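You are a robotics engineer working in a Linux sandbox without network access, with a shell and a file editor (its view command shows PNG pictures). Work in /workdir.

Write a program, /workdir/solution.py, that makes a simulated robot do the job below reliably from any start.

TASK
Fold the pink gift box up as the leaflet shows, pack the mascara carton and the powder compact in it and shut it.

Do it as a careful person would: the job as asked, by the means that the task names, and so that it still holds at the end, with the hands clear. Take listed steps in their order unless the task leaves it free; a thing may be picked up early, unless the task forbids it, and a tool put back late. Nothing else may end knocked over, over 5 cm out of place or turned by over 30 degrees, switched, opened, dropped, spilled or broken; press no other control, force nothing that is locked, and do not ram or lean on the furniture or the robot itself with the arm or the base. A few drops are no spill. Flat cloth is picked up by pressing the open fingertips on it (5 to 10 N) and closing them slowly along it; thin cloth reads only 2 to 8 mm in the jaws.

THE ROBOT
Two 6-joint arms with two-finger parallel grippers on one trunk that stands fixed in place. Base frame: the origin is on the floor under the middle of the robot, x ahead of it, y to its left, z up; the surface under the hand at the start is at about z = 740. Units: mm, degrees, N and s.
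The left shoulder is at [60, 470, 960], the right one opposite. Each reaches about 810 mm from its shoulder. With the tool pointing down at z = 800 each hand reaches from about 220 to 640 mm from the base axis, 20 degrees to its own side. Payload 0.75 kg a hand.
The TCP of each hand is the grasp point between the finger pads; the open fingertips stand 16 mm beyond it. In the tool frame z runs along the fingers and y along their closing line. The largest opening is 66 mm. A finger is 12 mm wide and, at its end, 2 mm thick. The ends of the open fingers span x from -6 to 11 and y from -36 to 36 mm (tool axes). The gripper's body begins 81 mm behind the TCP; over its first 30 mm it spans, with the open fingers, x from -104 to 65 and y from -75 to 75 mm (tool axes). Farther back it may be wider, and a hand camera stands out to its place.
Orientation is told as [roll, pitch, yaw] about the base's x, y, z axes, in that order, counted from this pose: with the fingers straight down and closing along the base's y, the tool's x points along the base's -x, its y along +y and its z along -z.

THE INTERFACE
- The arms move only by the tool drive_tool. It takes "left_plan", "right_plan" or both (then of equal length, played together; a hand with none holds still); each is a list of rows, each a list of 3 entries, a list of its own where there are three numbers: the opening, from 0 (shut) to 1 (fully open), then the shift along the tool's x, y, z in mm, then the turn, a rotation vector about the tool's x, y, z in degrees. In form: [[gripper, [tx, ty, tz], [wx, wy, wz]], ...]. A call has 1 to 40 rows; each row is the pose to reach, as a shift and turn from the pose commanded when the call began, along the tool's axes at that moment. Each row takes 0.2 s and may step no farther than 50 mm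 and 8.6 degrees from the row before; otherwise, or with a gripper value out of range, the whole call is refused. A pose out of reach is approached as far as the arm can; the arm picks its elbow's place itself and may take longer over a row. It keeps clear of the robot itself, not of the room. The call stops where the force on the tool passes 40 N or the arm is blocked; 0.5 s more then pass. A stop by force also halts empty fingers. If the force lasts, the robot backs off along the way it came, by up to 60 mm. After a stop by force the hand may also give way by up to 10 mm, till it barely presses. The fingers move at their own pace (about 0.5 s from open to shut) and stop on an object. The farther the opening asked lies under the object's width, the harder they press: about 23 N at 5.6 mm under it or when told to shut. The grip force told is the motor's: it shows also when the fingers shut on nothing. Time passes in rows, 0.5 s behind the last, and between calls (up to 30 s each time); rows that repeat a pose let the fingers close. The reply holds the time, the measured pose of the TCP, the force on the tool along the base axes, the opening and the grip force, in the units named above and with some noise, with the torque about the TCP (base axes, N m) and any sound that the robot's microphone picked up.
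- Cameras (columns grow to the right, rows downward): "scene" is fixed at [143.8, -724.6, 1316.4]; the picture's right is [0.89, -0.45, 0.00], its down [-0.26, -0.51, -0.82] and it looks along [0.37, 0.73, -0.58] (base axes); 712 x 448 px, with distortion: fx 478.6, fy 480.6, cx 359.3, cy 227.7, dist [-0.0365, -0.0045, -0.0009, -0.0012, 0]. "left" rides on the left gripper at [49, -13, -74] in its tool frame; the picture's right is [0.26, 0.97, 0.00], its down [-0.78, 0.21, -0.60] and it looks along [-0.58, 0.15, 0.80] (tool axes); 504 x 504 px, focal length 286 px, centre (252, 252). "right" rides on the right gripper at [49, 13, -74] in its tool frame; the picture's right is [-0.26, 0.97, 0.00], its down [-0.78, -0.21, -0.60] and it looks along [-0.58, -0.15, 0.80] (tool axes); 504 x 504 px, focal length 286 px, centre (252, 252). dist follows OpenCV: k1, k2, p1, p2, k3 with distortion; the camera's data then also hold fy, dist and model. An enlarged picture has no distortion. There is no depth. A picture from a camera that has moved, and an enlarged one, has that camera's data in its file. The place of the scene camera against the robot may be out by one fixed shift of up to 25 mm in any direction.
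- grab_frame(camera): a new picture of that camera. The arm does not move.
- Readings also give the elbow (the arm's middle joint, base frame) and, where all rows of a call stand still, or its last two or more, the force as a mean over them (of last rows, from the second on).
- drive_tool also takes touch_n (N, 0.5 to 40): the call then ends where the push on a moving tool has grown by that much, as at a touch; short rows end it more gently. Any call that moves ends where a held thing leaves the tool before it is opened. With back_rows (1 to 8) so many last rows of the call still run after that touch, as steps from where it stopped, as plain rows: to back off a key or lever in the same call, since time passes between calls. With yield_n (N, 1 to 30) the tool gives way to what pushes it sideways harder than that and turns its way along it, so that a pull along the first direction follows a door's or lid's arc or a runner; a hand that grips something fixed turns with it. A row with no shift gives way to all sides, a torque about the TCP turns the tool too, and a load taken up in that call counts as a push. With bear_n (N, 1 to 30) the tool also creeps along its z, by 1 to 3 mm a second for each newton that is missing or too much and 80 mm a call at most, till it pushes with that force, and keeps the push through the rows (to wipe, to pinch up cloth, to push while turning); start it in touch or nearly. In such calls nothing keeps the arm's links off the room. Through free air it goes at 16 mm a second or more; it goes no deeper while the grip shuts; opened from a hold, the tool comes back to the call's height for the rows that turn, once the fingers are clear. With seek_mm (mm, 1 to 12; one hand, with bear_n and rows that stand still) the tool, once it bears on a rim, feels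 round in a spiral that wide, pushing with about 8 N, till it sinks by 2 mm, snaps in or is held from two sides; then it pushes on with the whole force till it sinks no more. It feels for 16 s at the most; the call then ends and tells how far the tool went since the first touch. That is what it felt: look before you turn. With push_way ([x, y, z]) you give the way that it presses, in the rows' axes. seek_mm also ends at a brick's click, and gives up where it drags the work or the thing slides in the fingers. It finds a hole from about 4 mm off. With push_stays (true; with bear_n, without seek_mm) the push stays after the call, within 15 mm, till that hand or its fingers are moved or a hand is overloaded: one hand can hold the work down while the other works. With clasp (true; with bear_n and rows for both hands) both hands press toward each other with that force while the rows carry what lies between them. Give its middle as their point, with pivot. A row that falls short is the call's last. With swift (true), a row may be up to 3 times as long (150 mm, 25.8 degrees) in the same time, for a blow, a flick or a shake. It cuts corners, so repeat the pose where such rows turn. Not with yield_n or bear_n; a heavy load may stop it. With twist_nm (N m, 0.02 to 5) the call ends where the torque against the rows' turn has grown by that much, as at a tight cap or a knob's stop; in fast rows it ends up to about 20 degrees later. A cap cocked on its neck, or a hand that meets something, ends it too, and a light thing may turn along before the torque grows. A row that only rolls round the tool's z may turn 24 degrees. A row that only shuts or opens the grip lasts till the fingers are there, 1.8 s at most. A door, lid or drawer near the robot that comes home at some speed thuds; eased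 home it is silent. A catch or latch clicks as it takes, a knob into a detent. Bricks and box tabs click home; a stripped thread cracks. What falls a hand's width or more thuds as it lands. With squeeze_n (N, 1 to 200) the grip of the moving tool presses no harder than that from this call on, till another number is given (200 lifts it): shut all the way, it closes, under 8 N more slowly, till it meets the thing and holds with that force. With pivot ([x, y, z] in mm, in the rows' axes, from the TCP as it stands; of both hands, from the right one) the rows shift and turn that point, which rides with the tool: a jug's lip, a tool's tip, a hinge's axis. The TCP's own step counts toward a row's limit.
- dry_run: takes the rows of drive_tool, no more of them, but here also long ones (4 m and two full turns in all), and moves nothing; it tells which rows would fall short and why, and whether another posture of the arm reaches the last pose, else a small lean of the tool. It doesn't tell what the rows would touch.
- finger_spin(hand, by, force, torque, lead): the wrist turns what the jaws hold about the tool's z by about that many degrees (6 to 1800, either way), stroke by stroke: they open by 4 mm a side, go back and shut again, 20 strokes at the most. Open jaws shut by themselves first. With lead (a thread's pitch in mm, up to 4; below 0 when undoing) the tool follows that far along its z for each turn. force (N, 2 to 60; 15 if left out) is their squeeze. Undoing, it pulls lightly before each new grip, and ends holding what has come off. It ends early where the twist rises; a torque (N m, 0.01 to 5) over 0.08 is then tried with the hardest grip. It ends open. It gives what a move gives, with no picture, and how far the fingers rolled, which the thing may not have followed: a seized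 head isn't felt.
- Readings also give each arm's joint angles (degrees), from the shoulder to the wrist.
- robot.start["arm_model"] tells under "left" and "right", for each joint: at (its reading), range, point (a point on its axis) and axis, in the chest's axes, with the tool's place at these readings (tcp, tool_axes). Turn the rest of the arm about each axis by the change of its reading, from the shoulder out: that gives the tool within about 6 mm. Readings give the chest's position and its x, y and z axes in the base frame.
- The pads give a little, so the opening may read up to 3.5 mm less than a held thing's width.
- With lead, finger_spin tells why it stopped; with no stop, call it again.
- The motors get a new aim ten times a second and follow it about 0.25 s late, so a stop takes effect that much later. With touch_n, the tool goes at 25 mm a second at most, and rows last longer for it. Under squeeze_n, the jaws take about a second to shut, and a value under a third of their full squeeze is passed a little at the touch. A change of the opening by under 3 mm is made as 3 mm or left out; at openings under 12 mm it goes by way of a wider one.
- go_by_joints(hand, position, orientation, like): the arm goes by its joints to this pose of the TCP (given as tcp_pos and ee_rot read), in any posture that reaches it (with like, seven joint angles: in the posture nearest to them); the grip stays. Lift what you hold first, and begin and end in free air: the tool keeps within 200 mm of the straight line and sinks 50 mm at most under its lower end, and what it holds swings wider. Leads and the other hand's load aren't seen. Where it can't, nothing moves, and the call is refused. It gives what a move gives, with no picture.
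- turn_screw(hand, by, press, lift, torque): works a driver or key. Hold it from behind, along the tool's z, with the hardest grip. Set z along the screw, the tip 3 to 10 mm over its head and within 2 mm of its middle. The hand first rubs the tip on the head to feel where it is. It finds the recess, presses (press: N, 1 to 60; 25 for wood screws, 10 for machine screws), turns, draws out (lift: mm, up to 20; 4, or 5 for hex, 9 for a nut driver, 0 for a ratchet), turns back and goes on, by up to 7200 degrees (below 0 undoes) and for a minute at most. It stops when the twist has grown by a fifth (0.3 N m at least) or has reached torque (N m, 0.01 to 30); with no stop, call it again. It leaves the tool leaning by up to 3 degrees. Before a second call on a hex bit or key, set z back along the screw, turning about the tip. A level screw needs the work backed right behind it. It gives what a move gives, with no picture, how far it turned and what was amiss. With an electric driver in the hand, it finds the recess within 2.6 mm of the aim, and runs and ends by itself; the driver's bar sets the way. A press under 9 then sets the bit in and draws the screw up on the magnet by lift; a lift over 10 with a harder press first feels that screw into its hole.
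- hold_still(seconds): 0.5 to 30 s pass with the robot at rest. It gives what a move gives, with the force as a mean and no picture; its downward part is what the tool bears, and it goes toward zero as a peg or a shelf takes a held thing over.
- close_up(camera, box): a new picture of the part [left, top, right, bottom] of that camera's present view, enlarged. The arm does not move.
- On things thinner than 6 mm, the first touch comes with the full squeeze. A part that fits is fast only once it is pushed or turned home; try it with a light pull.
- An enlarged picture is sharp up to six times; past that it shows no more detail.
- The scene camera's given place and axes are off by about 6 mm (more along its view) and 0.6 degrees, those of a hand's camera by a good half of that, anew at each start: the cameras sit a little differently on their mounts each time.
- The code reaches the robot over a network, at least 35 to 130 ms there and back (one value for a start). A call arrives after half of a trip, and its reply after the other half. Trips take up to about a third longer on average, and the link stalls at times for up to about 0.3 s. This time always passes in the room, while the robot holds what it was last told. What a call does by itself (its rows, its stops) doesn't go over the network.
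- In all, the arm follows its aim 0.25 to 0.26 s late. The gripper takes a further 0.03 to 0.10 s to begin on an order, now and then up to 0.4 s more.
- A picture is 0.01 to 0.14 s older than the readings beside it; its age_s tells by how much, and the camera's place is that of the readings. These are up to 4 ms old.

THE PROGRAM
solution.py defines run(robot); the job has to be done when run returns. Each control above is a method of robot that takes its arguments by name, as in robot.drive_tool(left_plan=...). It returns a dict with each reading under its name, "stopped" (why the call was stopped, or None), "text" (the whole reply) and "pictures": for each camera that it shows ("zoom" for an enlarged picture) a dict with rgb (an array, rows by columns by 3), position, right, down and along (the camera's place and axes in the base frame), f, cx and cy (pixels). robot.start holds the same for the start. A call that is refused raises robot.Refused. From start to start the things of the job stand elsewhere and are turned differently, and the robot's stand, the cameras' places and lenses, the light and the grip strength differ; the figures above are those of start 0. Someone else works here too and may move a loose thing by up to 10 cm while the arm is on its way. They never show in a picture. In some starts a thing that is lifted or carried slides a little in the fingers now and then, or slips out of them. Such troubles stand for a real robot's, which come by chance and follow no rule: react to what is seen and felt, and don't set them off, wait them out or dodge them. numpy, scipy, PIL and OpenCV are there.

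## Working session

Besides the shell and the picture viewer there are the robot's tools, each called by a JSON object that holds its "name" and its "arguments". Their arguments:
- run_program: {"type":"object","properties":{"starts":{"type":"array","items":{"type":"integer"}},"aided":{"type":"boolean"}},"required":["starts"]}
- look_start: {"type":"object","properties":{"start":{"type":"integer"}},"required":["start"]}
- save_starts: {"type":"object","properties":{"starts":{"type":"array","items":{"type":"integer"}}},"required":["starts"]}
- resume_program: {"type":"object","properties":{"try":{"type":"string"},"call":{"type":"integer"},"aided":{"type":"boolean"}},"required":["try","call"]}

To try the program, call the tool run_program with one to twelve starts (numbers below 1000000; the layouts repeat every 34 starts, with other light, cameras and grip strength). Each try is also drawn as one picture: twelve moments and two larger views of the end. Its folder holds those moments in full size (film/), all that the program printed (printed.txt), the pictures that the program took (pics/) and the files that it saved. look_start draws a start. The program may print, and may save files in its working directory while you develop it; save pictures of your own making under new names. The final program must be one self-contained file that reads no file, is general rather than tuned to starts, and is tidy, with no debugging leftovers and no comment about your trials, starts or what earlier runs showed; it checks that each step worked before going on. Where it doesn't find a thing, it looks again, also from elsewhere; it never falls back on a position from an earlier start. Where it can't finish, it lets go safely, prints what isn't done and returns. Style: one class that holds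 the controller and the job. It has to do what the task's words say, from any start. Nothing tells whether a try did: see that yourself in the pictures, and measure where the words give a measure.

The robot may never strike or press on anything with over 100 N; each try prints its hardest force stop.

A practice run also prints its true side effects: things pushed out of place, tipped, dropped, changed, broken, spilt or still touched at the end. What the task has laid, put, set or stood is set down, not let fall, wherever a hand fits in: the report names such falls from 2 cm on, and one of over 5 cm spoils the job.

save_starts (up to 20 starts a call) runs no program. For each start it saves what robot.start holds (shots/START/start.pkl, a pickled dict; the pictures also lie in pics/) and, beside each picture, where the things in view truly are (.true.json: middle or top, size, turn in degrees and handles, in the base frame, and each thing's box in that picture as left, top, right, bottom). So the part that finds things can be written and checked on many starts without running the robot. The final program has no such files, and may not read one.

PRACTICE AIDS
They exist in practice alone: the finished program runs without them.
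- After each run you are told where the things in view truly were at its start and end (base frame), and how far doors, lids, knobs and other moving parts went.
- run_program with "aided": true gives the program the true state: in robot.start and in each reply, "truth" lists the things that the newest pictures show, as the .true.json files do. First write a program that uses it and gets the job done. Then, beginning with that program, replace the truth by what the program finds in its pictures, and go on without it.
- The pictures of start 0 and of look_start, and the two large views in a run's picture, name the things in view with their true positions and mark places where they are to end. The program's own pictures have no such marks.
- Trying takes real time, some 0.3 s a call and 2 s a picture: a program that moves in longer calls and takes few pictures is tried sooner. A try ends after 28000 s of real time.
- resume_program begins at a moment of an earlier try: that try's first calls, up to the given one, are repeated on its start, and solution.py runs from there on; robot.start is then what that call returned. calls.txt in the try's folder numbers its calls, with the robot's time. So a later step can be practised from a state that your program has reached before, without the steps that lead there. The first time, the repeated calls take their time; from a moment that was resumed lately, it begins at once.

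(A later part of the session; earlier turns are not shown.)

```bash
cd /workdir; cat src/20_ctrl.py src/30_calib.py
```

```text
class GiftBoxJob:
    """The controller of both arms and the job that they do."""

    class Stuck(Exception):
        """The job can't be finished."""

    class Halted(Exception):
        """A move didn't go as planned; the step that it belongs to can be tried again."""

    def __init__(self, robot):
        self.robot = robot
        self.reply = robot.start
        self.box, self.angles = None, dict.fromkeys(PANELS, 0.0)
        self.station, self.warmth = None, dict.fromkeys(CAMERAS, 0.35)
        self.table = self.obstacles = self.clearance = None
        self.things, self.work_gaps, self.clicks = {}, None, 0
        self.arms = {}
        for hand in HANDS:
            chain = make_chain(robot.start["arm_model"][hand], robot.start["chest position"])
            mount = inverse(self.read_pose(hand)) @ camera_pose(robot.start["pictures"][hand])
            self.arms[hand] = SimpleNamespace(
                chain=chain, mount=mount, offsets=np.zeros(6), shift=np.zeros(3), command=self.read_pose(hand),
                aim=None, adrift=True, watching=False, holding=False, load=(), joints=chain.at, sliding=np.zeros(6), trim=np.zeros(6), strain=np.zeros(6), opening=OPEN, push=np.zeros(3))

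    # ---------------------------------------------------------------- where the hands are

    def read_pose(self, hand):
        rotation = Rotation.from_euler("xyz", self.reply[f"{hand}_ee_rot"], degrees=True).as_matrix()
        return pose(self.reply[f"{hand}_tcp_pos"], rotation @ DOWN)

    def read_joints(self, hand):
        rough = np.array(self.reply[f"{hand}_joint angles"])[JOINTS]
        return solve(self.arms[hand].chain, self.read_pose(hand), rough)[0]

    def tool_at(self, hand, joints):
        arm = self.arms[hand]
        return pose(arm.shift) @ forward(arm.chain, joints + arm.offsets)[0]

    def tool(self, hand):
        """The tool's pose in the room, from the readings and the arm's calibration."""
        return self.tool_at(hand, self.read_joints(hand))

    def joints_for(self, hand, target, near):
        arm = self.arms[hand]
        joints, miss = solve(arm.chain, pose(-arm.shift) @ target, near + arm.offsets)
        return joints - arm.offsets, miss

    # ---------------------------------------------------------------- moving

    def anchor(self, hand):
        """Gives the arm an absolute command in free air, so that later relative rows can be reckoned from it."""
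        arm = self.arms[hand]
        arm.joints = self.read_joints(hand)
        arm.command = forward(arm.chain, arm.joints + self.lead(arm, arm.joints))[0]
        angles = Rotation.from_matrix(arm.command[:3, :3] @ DOWN).as_euler("xyz", degrees=True)
        self.reply = self.robot.go_by_joints(hand=hand, position=arm.command[:3, 3].tolist(),
                                             orientation=angles.tolist())
        arm.aim, arm.adrift = self.tool_at(hand, arm.joints), False

    @staticmethod
    def lead(arm, joints):
        """How far each joint's command has to lie ahead of the joint, for its sag and its friction."""
        points = forward(arm.chain, joints)[1]
        reach = np.linalg.norm((points[4] - points[1])[:2]) / 100
        sag = np.array([0, 0.3 - 0.38 * reach, -0.3, 0, 0, 0])
        friction = np.array([0.2, 0.3 + 0.18 * reach, 0.45, 0.2, 0.26, 0.22])
        return sag + friction * arm.sliding + arm.trim

    def row(self, hand, arm, ease, target, opening, push):
        """One row for drive_tool that brings the tool to the target; `arm` is the arm's state as the plan has it."""
        joints, miss = self.joints_for(hand, target, arm.joints)
        if miss > 3:
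            raise self.Halted(f"the {hand} hand can't reach {np.round(target[:3, 3])}")
        tool, points, axes = forward(arm.chain, joints)
        strain = np.cross(axes, carry(tool, TIP) - points) @ push / 1000 / STIFFNESS
        step = joints + strain - arm.joints - arm.strain
        arm.sliding = arm.sliding + (np.sign(step) - arm.sliding) * np.minimum(ease, np.abs(step) / 0.08)
        arm.joints, arm.strain, arm.aim, arm.opening, arm.push = joints, strain, target, opening, np.array(push)
        command = forward(arm.chain, joints + strain + self.lead(arm, joints))[0]
        change = inverse(arm.command) @ command
        excess = max(np.linalg.norm(change[:3, 3]) / 49, np.linalg.norm(rotation_vector(change)) / 8.4)
        arm.command = blend(arm.command, command, 1 / excess, np.zeros(3)) if excess > 1 else command
        relative = inverse(self.arms[hand].command) @ arm.command
        return [float(np.clip(opening / OPEN, 0, 1)), relative[:3, 3].tolist(), rotation_vector(relative).tolist()]

    def play(self, paths, ease=1.0, **options):
        """Plays lists of (pose, opening, push), one for each hand, together; a short list waits at its end.

        With an ease under 1 the joints' friction is made up for bit by bit, so that the tool starts without a jerk."""
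        first, length = 0, max(len(path) for path in paths.values())
        while first < length:
            arms, last = {hand: copy(self.arms[hand]) for hand in paths}, min(first + 40, length)
            plans = {f"{hand}_plan": [self.row(hand, arms[hand], ease, *path[min(k, len(path) - 1)])
                                      for k in range(first, last)] for hand, path in paths.items()}
            self.reply = self.robot.drive_tool(**plans, **options)
            for hand, arm in arms.items():
                vars(self.arms[hand]).update(vars(arm))
            self.clicks += str(self.reply.get("heard")).count("click")
            stopped = self.reply["stopped"]
            if stopped:
                resting = {hand: [(arm.aim, arm.opening, arm.push)] for hand, arm in self.arms.items()
                           if hand not in paths and arm.push.any()}
                for hand in HANDS:
                    self.adopt(hand)
                if len(self.arms["left"].load) or "left the tool" not in stopped:
                    raise self.Halted(stopped)
                last, paths = first + int(re.search(r"row (\d+)", stopped)[1]) - 1, {**paths, **resting}
            first = last

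    def adopt(self, hand):
        """After a stop the robot holds each arm where it is, and counts further rows from there."""
        arm = self.arms[hand]
        arm.joints, arm.aim, arm.adrift = self.read_joints(hand), self.tool(hand), True
        arm.strain, arm.push, arm.sliding = np.zeros(6), np.zeros(3), np.zeros(6)
        arm.command = forward(arm.chain, arm.joints + self.lead(arm, arm.joints))[0]

    def path(self, hand, poses, step=25.0, opening=None, push=(0, 0, 0)):
        """Rows through the poses, with the fingertips on straight lines, in steps of at most `step` mm."""
        arm = self.arms[hand]
        opening = arm.opening if opening is None else opening
        rows, last = [], arm.aim
        for target in poses:
            distance = np.linalg.norm(carry(target, TIP) - carry(last, TIP))
            angle = np.linalg.norm(rotation_vector(inverse(last) @ target))
            count = max(1, int(np.ceil(max(distance / step, angle / min(6.0, step)) - 0.01)))
            rows += [(blend(last, target, k / count), opening, push) for k in range(1, count + 1)]
            last = target
        return rows

    def reaches(self, hand, target):
        """The joint angles for a pose that the arm reaches with some room to spare, else None."""
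        arm = self.arms[hand]
        for near in (arm.joints, arm.joints * (1, 1, 1, 0, 1, 0)):
            joints, miss = self.joints_for(hand, target, near)
            _, points, _ = forward(arm.chain, joints + arm.offsets)
            room = np.minimum(joints - arm.chain.range[:, 0], arm.chain.range[:, 1] - joints).min()
            if miss < 0.5 and room > 4 and np.linalg.norm(points[4] - points[1]) < 592 and abs(joints[4]) > 10:
                return joints
        return None

    def swing(self, hand, target, opening=None):
        """Rows that take the tool to the target through free air, joint by joint, but never lower than the ends."""
        arm = self.arms[hand]
        joints = self.reaches(hand, target)
        if joints is None:
            raise self.Halted(f"the {hand} hand can't reach {np.round(target[:3, 3])}")
        poses = [self.tool_at(hand, arm.joints + share * (joints - arm.joints)) for share in np.linspace(0, 1, 7)]
        heights = np.array([self.height(hand, place, arm.opening) for place in poses])
        rises = np.maximum(heights[[0, -1]].min() - heights, 0)
        return self.path(hand, [pose(rise * Z) @ place for place, rise in zip(poses[1:], rises[1:])], 35.0, opening)

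    def height(self, hand, place, opening):
        """How high above the table the fingers, and what they carry, are with the tool at this place."""
        return carry(place, [*finger_points(opening), *self.arms[hand].load])[:, 2].min() - TABLE

    def move(self, hand, *poses, step=25.0, opening=None, push=(0, 0, 0), **options):
        self.play({hand: self.path(hand, poses, step, opening, push)}, **options)

    def grip(self, hand, opening, **options):
        arm = self.arms[hand]
        self.play({hand: [(arm.aim, opening, arm.push)] * 3}, **options)

    def settle(self, errors, axes=(1, 1, 1)):
        """Adds to the hands' pushes till they are no farther off their aims than by the given errors."""
        for _ in range(3):
            lags = {hand: np.clip(error - self.error(hand), -6, 6) * axes for hand, error in errors.items()}
            if max(np.linalg.norm(lag) for lag in lags.values()) > 1.5:
                self.play({hand: [(self.arms[hand].aim, self.arms[hand].opening, self.arms[hand].push + 0.7 * lag)] * 2
                           for hand, lag in lags.items()})

    def wait(self, seconds):
        self.reply = self.robot.hold_still(seconds=seconds)
        self.clicks += str(self.reply.get("heard")).count("click")

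    def width(self, hand):
        return self.reply[f"{hand}_width"]

    def error(self, hand, part=TIP):
        """How far a part of the tool is from where it is meant to be."""
        return carry(self.tool(hand), part) - carry(self.arms[hand].aim, part)

    # ---------------------------------------------------------------- seeing

    def shoot(self, camera):
        picture = dict(self.robot.grab_frame(camera=camera)["pictures"][camera], camera=camera)
        if camera in HANDS:
            picture["joints"], picture["opening"] = self.read_joints(camera), self.width(camera)
        return self.posed(picture)

    def posed(self, picture):
        """Adds the camera's pose in the room to a picture, as far as that is known by now."""
        camera = picture["camera"]
        if camera in HANDS:
            picture["pose"] = self.tool_at(camera, picture["joints"]) @ self.arms[camera].mount
        else:
            picture["pose"] = camera_pose(picture)
        return picture

    def unhidden(self, picture):
        """1 for each pixel that the camera's own fingers don't hide."""
        if picture["camera"] not in HANDS:
            return np.ones(picture["rgb"].shape[:2], np.float32)
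        tool = picture["pose"] @ inverse(self.arms[picture["camera"]].mount)
        fingers = silhouette(picture, np.split(carry(tool, finger_points(picture["opening"])), 2))
        return 1 - cv2.dilate(fingers, np.ones((13, 13))).astype(np.float32)

    def card_against_table(self, picture):
        """1 where a pixel shows pink card, -1 where it shows the table's wood, and 0 for all else."""
        pink, warm = tints(picture)
        card = self.warmth[picture["camera"]]
        wood = ramp(warm, card, card + 0.15) * ramp(pink, 0.17, 0.07) * ramp(pink, -0.3, -0.15)
        return (ramp(pink, 0.12, 0.22) * ramp(warm, card - 0.25, card - 0.15) - wood) * self.unhidden(picture)

    def thing_against_ground(self, picture, name):
        """1 where a pixel shows the carton's teal or the compact's gold, -1 where it shows wood or card."""
        pink, warm = tints(picture)
        card, green = self.warmth[picture["camera"]], ramp(pink, -0.15, -0.3)
        hue = ramp(warm, card - 0.05, card + 0.1) if THINGS[name].round else ramp(warm, card - 0.2, card - 0.35)
        return green * hue * self.unhidden(picture) - (1 - green) * np.abs(self.card_against_table(picture))

    @staticmethod
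    def edge_offsets(image, pixels, normals, radius, width=0.75):
        """Where, along each normal, the image falls most steeply: offsets in pixels and the height of the fall."""
        gap = int(round(8 * width))
        steps = np.arange(-radius - width, radius + width + 0.01, 0.25)
        profile = sample(image, pixels[:, None] + normals[:, None] * steps[None, :, None])
        fall = profile[:, :-gap] - profile[:, gap:]
        steps = (steps[:-gap] + steps[gap:]) / 2
        whole = np.isfinite(fall).all(1) if radius < 5 else np.isfinite(fall).any(1)
        fall = np.nan_to_num(fall)
        best = (fall * np.exp(-0.5 * (steps / (1.5 * radius)) ** 2)).argmax(1)
        height = fall[np.arange(len(best)), best]
        weights = np.clip(fall - 0.6 * height[:, None], 0, None) * (np.abs(steps - steps[best][:, None]) < 2) + 1e-9
        inside = (best > 0) & (best < len(steps) - 1)
        return (weights * steps).sum(1) / weights.sum(1), height * (whole & inside)

    @staticmethod
    def picture_normals(picture, camera, points, tangents, outward):
        pixels = project(picture, camera, points)
        along = project(picture, camera, points + tangents) - pixels
        normals = along[:, ::-1] * (1, -1) / (np.linalg.norm(along, axis=1, keepdims=True) + 1e-9)
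        return pixels, normals * np.sign(((project(picture, camera, points + outward) - pixels) * normals).sum(1))[:, None]

    def fit_mount(self, hand, pictures):
        """Finds how the hand's camera sits on its mount from the edges of the open fingers."""
        arm = self.arms[hand]
        image = -np.max([p["rgb"][..., 0] for p in pictures], axis=0).astype(np.float32)
        image = -np.log(30 - cv2.GaussianBlur(image, (0, 0), 0.7))
        points, tangents, outward = [], [], []
        for mirror in ((1, 1, 1), (1, -1, 1)):
            for (a, b), away in zip(FINGER_EDGES * mirror, (X, Z, -X)):
                points += [a + share * (b - a) for share in np.linspace(0.15, 0.85, 14)]
                tangents += [unit(b - a)] * 14
                outward += [away] * 14
        points, tangents, outward = np.array(points), np.array(tangents), np.array(outward)
        change = np.zeros(6)
        for radius in (24, 12, 6, 3):
            pixels, normals = self.picture_normals(pictures[0], arm.mount @ nudge(change), points, tangents, outward)
            offsets, height = self.edge_offsets(image if radius > 3 else -np.exp(-image), pixels, normals, radius, 1.0)
            found, good = pixels + normals * offsets[:, None], height > 0.15

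            def misfit(x):
                error = ((project(pictures[0], arm.mount @ nudge(x), points) - found) * normals).sum(1)
                return np.r_[softened(error[good], radius / 6), x[:3] / 8, x[3:] * 3]
            change = least_squares(misfit, change).x
        error = np.median(np.abs(misfit(change)))
        arm.mount = arm.mount @ nudge(change)
        return error

    @staticmethod
    def outline_points(spacing=3.0):
        """Points along the flat blank's cut edges, with their tangents and outward directions."""
        points, tangents = [], []
        for polygon in (OUTLINE, SLOT, SLOT[::-1] * (-1, 1)):
            for a, b in zip(polygon, np.roll(polygon, -1, 0)):
                count = int(np.linalg.norm(b - a) / spacing)
                points += [(*(a + (b - a) * (k + 0.5) / count), BOARD) for k in range(count)]
                tangents += [(*unit(b - a), 0)] * count
        return np.array(points), np.array(tangents), np.cross(tangents, Z)

    @staticmethod
    def colour_maps(picture):
        """How pink and how blue each pixel is; the robot's own dark parts are blanked out."""
        smooth = cv2.GaussianBlur(picture["rgb"].astype(np.float32), (0, 0), 0.7)
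        logs = np.log(smooth + 8)
        pink, blue = logs[..., 0] + logs[..., 2] - 2 * logs[..., 1], smooth[..., 2].copy()
        dark = (smooth[..., 0] < 0.42 * np.percentile(smooth[..., 0], 85)).astype(np.uint8)
        dark = cv2.dilate(cv2.morphologyEx(dark, cv2.MORPH_OPEN, np.ones((11, 11))), np.ones((7, 7))) > 0
        pink[dark], blue[dark] = np.nan, np.nan
        return pink, blue

    def match_blank(self, picture, box, radii=(35, 25, 15, 9, 6, 4, 3, 2.5)):
        """Moves the camera's pose till the flat blank's outline lies on the picture; returns the edges found."""
        points, tangents, outward = self.outline_points()
        pink, blue = self.colour_maps(picture)
        camera = inverse(box) @ picture["pose"]
        for radius in radii:
            pixels, normals = self.picture_normals(picture, camera, points, tangents, outward)
            offsets, height = (self.edge_offsets(pink, pixels, normals, radius, 1.0) if radius > 5 else
                               self.edge_offsets(blue, pixels, normals, radius))
            good = height > (0.15 if radius > 5 else 14)
            if good.sum() < 60:
                return None
            edges = SimpleNamespace(points=points[good], normals=normals[good], picture=picture,
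                                    found=(pixels + normals * offsets[:, None])[good])
            fit = least_squares(lambda x: np.r_[self.edge_misfit(edges, camera @ nudge(x)), x * np.repeat((0.1, 0.4), 3)], np.zeros(6),
                                loss="cauchy", f_scale=radius / 6)
            camera = camera @ nudge(fit.x)
        edges.camera, change = camera, inverse(box @ camera) @ picture["pose"]
        near = np.linalg.norm(change[:3, 3]) < 70 and np.linalg.norm(rotation_vector(change)) < 12
        return edges if near and (np.abs(self.edge_misfit(edges, camera)) < 0.8).mean() > 0.7 else None

    @staticmethod
    def edge_misfit(edges, camera):
        return ((project(edges.picture, camera, edges.points) - edges.found) * edges.normals).sum(1)

    def fit_arms(self, views):
        """Fits the arms' joint offsets and base shifts, and the blank's place, to the hands' views of the blank.

        Returns by how many pixels the worst view is still out."""
        guess, mounts = self.box, {hand: self.arms[hand].mount for hand in HANDS}
        spread = np.r_[50, 50, 10, np.tile([1, 0.5, 0.5, 3, 3, 3, 1.5, 1, 1.5, 0.3, 0.3, 0.3, 0.3, 0.3, 0.3], 2)]

        def misfit(x, scale):
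            for k, hand in enumerate(HANDS):
                arm, part = self.arms[hand], x[3 + 15 * k:18 + 15 * k]
                arm.offsets, arm.shift = part[:6], part[6:9]
                arm.mount = pose(TIP) @ nudge(part[9:]) @ pose(-TIP) @ mounts[hand]
            self.box = guess @ nudge(np.r_[x[:2], 0, 0, 0, x[2]])
            errors = [self.edge_misfit(edges, inverse(self.box) @ self.tool_at(hand, edges.picture["joints"])
                                       @ self.arms[hand].mount) for hand, edges in views]
            return np.r_[0.5 * softened(np.concatenate(errors), scale), x / spread]
        x = np.r_[0, 0, 0, np.concatenate([np.r_[self.arms[h].offsets, self.arms[h].shift, [0] * 6] for h in HANDS])]
        for scale in (10.0, 0.8):
            x = least_squares(misfit, x, x_scale=spread, max_nfev=12, args=(scale,)).x
        misfit(x, 10.0)
        return max(np.median(np.abs(self.edge_misfit(edges, inverse(self.box) @ self.posed(edges.picture)["pose"])))
                   for _, edges in views)
```

```bash
cd /workdir; cat src/35_survey.py src/38_poses.py
```

```text
    # ---------------------------------------------------------------- getting to know the table

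    def viewpoint(self, hand, target, yaw=0, lean=(25, 0), distance=330):
        """A pose in reach whose camera sees the target above the fingertips; the tool leans toward its shoulder."""
        mount = self.arms[hand].mount
        sight = unit(mount[:3, :3] @ (0, -0.35, 1))
        for extra in range(0, 45, 5):
            rotation = turn(X, -SIDE[hand] * (lean[0] + extra)) @ turn(Y, lean[1] - extra / 2) @ turn(Z, yaw) @ DOWN
            view = placed(target, rotation, mount[:3, 3] + distance * sight)
            if self.reaches(hand, view) is not None:
                return view
        return None

    def rest(self, hand):
        return placed((300, SIDE[hand] * 280, 1000), DOWN)

    def tour(self, hand):
        """Pictures of the blank from several sides."""
        pictures, side = [], SIDE[hand]
        middle = np.clip(carry(self.box, (0, 30, 0)), (380, -230, TABLE), (480, 50, TABLE))
        for place, yaw, lean, distance in (((0, 60), 0, (10, 0), 330), ((0, 50), -70, (15, 10), 270),
                                           ((20, 0), -30, (35, -15), 250), ((-30, 20), 20, (0, 15), 250),
                                           ((0, 0), 75, (25, 0), 270)):
            view = self.viewpoint(hand, middle + (place[0], side * place[1], 0), side * yaw, lean, distance)
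            if view is not None:
                self.play({hand: self.swing(hand, view)})
                pictures.append(self.shoot(hand))
        self.play({hand: self.swing(hand, self.rest(hand))})
        return pictures + [self.shoot(hand)]

    def find_blank(self, pictures):
        evidence = sum(from_above(picture, self.card_against_table(picture)) for picture in pictures)
        self.box, _ = best_match(np.clip(evidence, -1, 1), lambda points: inside(OUTLINE, points), range(0, 360, 4))

    def calibrate(self, pictures):
        """Fits both arms to their views of the flat blank; tells whether all views agree."""
        for hand in HANDS:
            own = [picture for picture in pictures if picture["camera"] == hand]
            self.fit_mount(hand, own)
            pink, warm = np.concatenate([tints(picture) for picture in own], axis=1)
            self.warmth[hand] = float(np.median(warm[pink > 0.25])) if (pink > 0.25).any() else self.warmth[hand]
        for _ in range(2):
            matches = [(picture["camera"], self.match_blank(self.posed(picture), self.box)) for picture in pictures]
            views = [(hand, edges) for hand, edges in matches if edges]
            if min(sum(seen_by == hand for seen_by, _ in views) for hand in HANDS) < 3:
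                return False
            misfit = self.fit_arms(views)
        print("calibrated", len(views), misfit)
        for hand, arm in self.arms.items():
            arm.aim = self.tool_at(hand, arm.joints)
        return misfit < 3

    def survey(self):
        """Finds the flat blank and fits the arms to it; returns the pictures taken of it."""
        for hand in HANDS:
            self.withdraw(hand)
        pictures = [self.shoot(camera) for camera in CAMERAS]
        for _ in range(3):
            self.find_blank(pictures)
            pictures = self.tour("left") + self.tour("right")
            if self.calibrate(pictures):
                return [self.posed(picture) for picture in pictures]
            pictures.append(self.shoot("scene"))
        raise self.Stuck("the flat box wasn't found")

    def map_table(self, pictures):
        """Maps the table's top, and what stands on it or beside it apart from the box and the two things."""
        seen = sum(from_above(picture, self.unhidden(picture)) for picture in pictures)
        wood = sum(from_above(picture, self.card_against_table(picture) < -0.5) for picture in pictures)
        blank = distance_to(covered(self.box, OUTLINE)) < 7
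        free = cv2.morphologyEx(((wood > 0.5 + 0.15 * seen) | blank).astype(np.uint8), cv2.MORPH_OPEN, np.ones((3, 3)))
        labels = cv2.connectedComponents(free, connectivity=4)[1]
        free = labels == labels[cells(self.box[:3, 3])]
        near, left = np.percentile(MAP[free & ~blank], (0.3, 99.7), axis=0)[(0, 1), (0, 1)]
        self.table = (MAP[..., 0] > near) & (MAP[..., 1] < left)
        for name in THINGS:
            self.find_thing(name, pictures)
            free |= distance_to(covered(self.things[name], THINGS[name].outline)) < 30
        rim = (MAP[..., 0] < near + 12) | (np.abs(MAP[..., 1] - left - 15) < 30)
        taken = (~free & ~rim & (seen > 0.9)).astype(np.uint8)
        self.obstacles = cv2.morphologyEx(taken, cv2.MORPH_OPEN, np.ones((4, 4))) > 0
        self.clearance = distance_to(self.obstacles) - distance_to(~self.obstacles)

    # ---------------------------------------------------------------- following the box and the things

    def box_evidence(self, picture):
        """Two images: 1 for card and -1 for what can't be the box; and how much each pixel looks like a cut edge."""
        smooth = cv2.GaussianBlur(picture["rgb"].astype(np.float32), (0, 0), 1.2) + 8
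        faces, visible = self.card_against_table(picture), self.unhidden(picture)
        bright = smooth.mean(2) / np.percentile(smooth.mean(2)[faces > 0.5] if (faces > 0.5).any() else smooth, 75)
        dips = cv2.morphologyEx(np.log(smooth[..., 0] / smooth[..., 1]), cv2.MORPH_BLACKHAT,
                                cv2.getStructuringElement(cv2.MORPH_ELLIPSE, (11, 11)))
        rims = ramp(dips, 0.02, 0.16) * ramp(bright, 0.35, 0.55) * visible
        pale = ramp(bright, 0.8, 1.0) * np.clip(1 - np.abs(faces), 0, 1) * ramp(tints(picture)[0], -0.2, -0.1) * visible
        faces = faces * ramp(bright, 0.2, 0.3) - 0.5 * pale
        return np.maximum(faces, 2 * rims - 1).astype(np.float32), cv2.GaussianBlur(rims.astype(np.float32), (0, 0), 1.2)

    def see(self, pictures, panels=()):
        """Fits the box's place, and the angles of the named panels, to the pictures.

        Returns the share of the card in view that the fit leaves unexplained."""
        views = [(picture, *self.box_evidence(picture)) for picture in pictures]
        start = np.r_[0, 0, 0, [self.angles[name] for name in panels]]
        spans = np.array([(-200, 200), (-200, 200), (-90, 90), *[PANELS[name].span for name in panels]])

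        def state(x):
            return slid(self.box, x, MIDDLE), {**self.angles, **dict(zip(panels, np.clip(x, *spans.T)[3:]))}

        def score(x):
            box, angles = state(x)
            solids, costs = box_solids(box, angles), np.r_[15, 15, 20, [0.3] * len(panels)]
            return sum(overlap(picture, faces, solids) + 5 * rim_match(picture, rims, box, angles)
                       for picture, faces, rims in views) - costs @ np.abs(x - start)
        x, steps = start.copy(), np.r_[1, 1, 0.4, [2] * len(panels)]
        for scales in ((4, 2, 1), (2, 1, 0.5)):
            for k in range(3, len(x)):
                x = max((x, *(np.r_[x[:k], angle, x[k + 1:]] for angle in np.arange(*spans[k], 3))), key=score)
            x = climb(score, x, steps, scales)
        self.box, self.angles = state(x)
        wrong = whole = 1.0
        for picture, faces, _ in views:
            mask = silhouette(picture, box_solids(self.box, self.angles))
            around = cv2.dilate(mask, np.ones((61, 61))) > mask
            wrong += np.maximum(-faces, 0)[mask > 0].sum() + np.maximum(faces, 0)[around].sum()
            whole += np.abs(faces)[mask > 0].sum()
        return wrong / whole

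    def watch(self, hand, target, *view):
        """Takes the hand up to where its camera sees the target, and takes a picture."""
        place = self.viewpoint(hand, target, *view)
        self.go(hand, self.rest(hand) if place is None else place, OPEN)
        self.arms[hand].watching = True
        return self.shoot(hand)

    def look(self, hand, *panels):
        """Looks at the box and the named panels; if that doesn't explain the picture, at all panels and all around."""
        lid_up = self.angles["back wall"] > AJAR
        hand = "left" if lid_up else hand
        along = 0 if lid_up else np.mean([PANELS[name].shape[:, 1].mean() for name in panels or ("floor",)])
        known = dict(self.angles)
        for _ in range(3):
            target = carry(self.box, (0, 0.7 * along - SIDE[hand] * 20, 0))
            picture = self.watch(hand, target, 80 * SIDE[hand], (25, 0), 360 if lid_up else 320)
            if self.see([picture], panels) < 0.07 or self.see([picture], list(PANELS)[1:]) < 0.1:
                return
            self.angles = dict(known)
            self.search_box()
        raise self.Stuck("the box can't be made out")

    def search_box(self):
        """Finds the box roughly, after it has been moved."""
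        for hand in HANDS:
            self.withdraw(hand)
        middle = np.clip(carry(self.box, MIDDLE), (350, -250, TABLE), (480, 100, TABLE))
        pictures = [self.shoot("scene")] + [self.watch(hand, middle, 0, (15, 0), 400) for hand in HANDS]
        evidence = sum(from_above(picture, self.card_against_table(picture)) for picture in pictures)
        hulls = [cv2.convexHull(solid[:, :2].astype(np.float32))[:, 0] for solid in box_solids(np.eye(4), self.angles)]
        self.box, _ = best_match(np.clip(evidence, -1, 1), lambda points: np.any([inside(hull, points) for hull in hulls], 0),
                                 heading(self.box) + np.arange(-60, 61, 5))
        self.see(pictures[1:])

    def confirm(self, hand):
        """Makes sure, from close above, that the box is still where it was seen."""
        box = self.box
        unexplained, change = self.see([self.shoot(hand)]), inverse(box) @ self.box
        self.box = box
        if unexplained > 0.15 or np.linalg.norm(change[:2, 3]) > 14 or abs(heading(change)) > 6:
            raise self.Halted("the box isn't where it was")

    def spot_thing(self, name, picture):
        """The thing's frame as one picture shows it, and how well it matches."""
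        thing, evidence = THINGS[name], self.thing_against_ground(picture, name)
        above = from_above(picture, evidence, THING_HEIGHT) * (distance_to(self.table & (MAP[..., 1] > -150)) < 110)
        if thing.round:
            frame, _ = best_match(above, lambda points: np.abs(np.linalg.norm(points, axis=-1) - 24) < 4.5, [0])
        else:
            frame, _ = best_match(above, lambda points: inside(thing.outline, points), range(0, 180, 10))
        solid = prism(thing.outline, THING_HEIGHT) + BOARD * Z * self.in_box(frame)
        frame = slid(frame, climb(lambda x: overlap(picture, evidence, [carry(slid(frame, x), solid)]), np.zeros(3),
                                  (1, 1, 0 if thing.round else 1.5)))
        mask = silhouette(picture, [carry(frame, solid)])
        cut_off = mask[0].any() or mask[-1].any() or mask[:, 0].any() or mask[:, -1].any()
        return frame, 0.0 if cut_off else cv2.mean(np.maximum(evidence, 0), mask)[0] / thing.tinted

    def in_box(self, frame):
        return bool((np.abs(carry(inverse(self.box), frame[:3, 3])[:2]) < (75, 60)).all())

    def find_thing(self, name, pictures=()):
        """Looks for the thing in the pictures; then where it was, where the scene camera sees it, and all around."""
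        def views():
            yield from sorted(pictures, key=lambda picture: picture["camera"] != "left")
            places = [self.things[name][:2, 3]] if name in self.things else []
            for place in (*places, None, self.box[:2, 3], (350, 200), (520, 200), (520, 0), (350, 0), (450, -150)):
                place = self.spot_thing(name, self.shoot("scene"))[0][:2, 3] if place is None else place
                yield self.watch("left", np.array([max(place[0], 330), place[1], TABLE]), 0, (10, 0), 280)
        for picture in views():
            frame, score = self.spot_thing(name, picture)
            if score > 0.5:
                self.things[name] = frame
                return
        raise self.Stuck(f"the {name} wasn't found")

    # ---------------------------------------------------------------- poses at the box

    def put(self, point, stance, finger=0.0, frame=None):
        """The tool pose with the fingertips on a point of the box frame.

        The stance is the heading of the hand's camera side, the lean toward that side, and the lean to the left
        of it. `finger` picks a place to the left of the middle between the fingertips."""
        frame = self.box if frame is None else frame
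        local = frame[:3, :3] @ turn(Z, stance[0]) @ turn(Y, stance[1]) @ turn(X, -stance[2])
        rotation = np.column_stack([local[:, 0], -local[:, 1], -local[:, 2]])
        return placed(carry(frame, point) - finger * local[:, 1], rotation)

    def against(self, name, angles, spot, stance, opening, finger=0.0, gap=0.0, length=80.0):
        """The tool pose that touches a panel's outer face near a spot, when the panels have these angles.

        Only so much of the fingers' length counts, and only the chosen finger if there is one."""
        fold = folded(name, {**self.angles, **angles})
        target = self.put(carry(fold, (*spot, 0)), stance, finger)
        points = finger_points(opening)
        points = points[(points[:, 2] > TIP[2] - length) & (points[:, 1] * finger <= 0)]
        points, shape = carry(inverse(self.box @ fold) @ target, points), PANELS[name].shape
        over = ((points[:, :2] > shape.min(0)) & (points[:, :2] < shape.max(0))).all(1)
        return pose(-(points[over, 2].max() + gap) * (self.box @ fold)[:3, 2]) @ target

    def way(self, *direction):
        return self.box[:3, :3] @ direction

    def go(self, hand, target, opening, clearance=75.0, confirm=False):
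        """Rises clear of the box, goes over the target and comes down to it."""
        arm = self.arms[hand]
        arm.watching = arm.holding = False
        for other in HANDS:
            if self.arms[other].watching:
                self.withdraw(other)

        def rise(place):
            return max(0.0, clearance - self.height(hand, place, max(opening, arm.opening))) * Z
        if rise(arm.aim).any():
            self.move(hand, pose(rise(arm.aim)) @ arm.aim, step=15)
        if arm.adrift:
            self.anchor(hand)
        self.play({hand: self.swing(hand, pose(rise(target)) @ target, opening)})
        self.learn(hand)
        if confirm:
            self.confirm(hand)
        if rise(target).any():
            self.move(hand, target, step=15)

    def learn(self, hand):
        pass

    def withdraw(self, hand):
        self.go(hand, self.rest(hand), OPEN, 110)

    def press(self, hand, spot, stance, opening, force, frame=None):
        """Presses a spot of the blank down on the table, unless the hand does so already."""
        arm = self.arms[hand]
        target = self.put((*spot, BOARD + 5 * abs(np.sin(np.radians(stance[1])))), stance, frame=frame)
        if not arm.push.any() or np.linalg.norm((arm.aim - target)[:3, 3]) > 10:
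            self.go(hand, pose(8 * Z) @ target, opening, confirm=True)
            pushes = [(target, opening, -share * force * Z) for share in (0.5, 1)]
            self.play({hand: self.path(hand, [target], 3) + pushes})
            arm.holding = True

    def hold(self, hand, *how):
        """Holds the box down for the other hand's work, once it lies about where that work needs it."""
        if not self.lies_at(self.station, 2.5):
            self.bring(self.station)
        self.press(hand, *how)

    def leave(self, hand):
        self.move(hand, pose(10 * Z) @ self.arms[hand].aim, step=4)

    def insist(self, what, done, action, tries=4, panels=()):
        """Repeats an action till it is seen to have worked; the panels are those that it moves."""
        for attempt in range(tries):
            if done():
                return
            try:
                action(attempt)
            except self.Halted as reason:
                print(f"{what}: {reason}")
                self.let_go()
                self.look("right", *panels)
        if not done():
            raise self.Stuck(what)

    def let_go(self):
        """Opens the hands, draws them out along their fingers and takes them back; one that holds the box down last."""
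        lid_up = self.angles["back wall"] > AJAR
        for hand in sorted(HANDS, key=lambda hand: self.arms[hand].holding):
            arm = self.arms[hand]
            with suppress(self.Halted):
                self.grip(hand, max(arm.opening, min(OPEN, self.width(hand) + 12)), squeeze_n=200)
            arm.load = ()
            for _ in range(8 if lid_up else 3):
                if arm.aim[2, 3] < TABLE + (210 if lid_up else 110):
                    with suppress(self.Halted):
                        self.move(hand, arm.aim @ pose(-20 * Z), step=8)
            with suppress(self.Halted):
                self.withdraw(hand)
```

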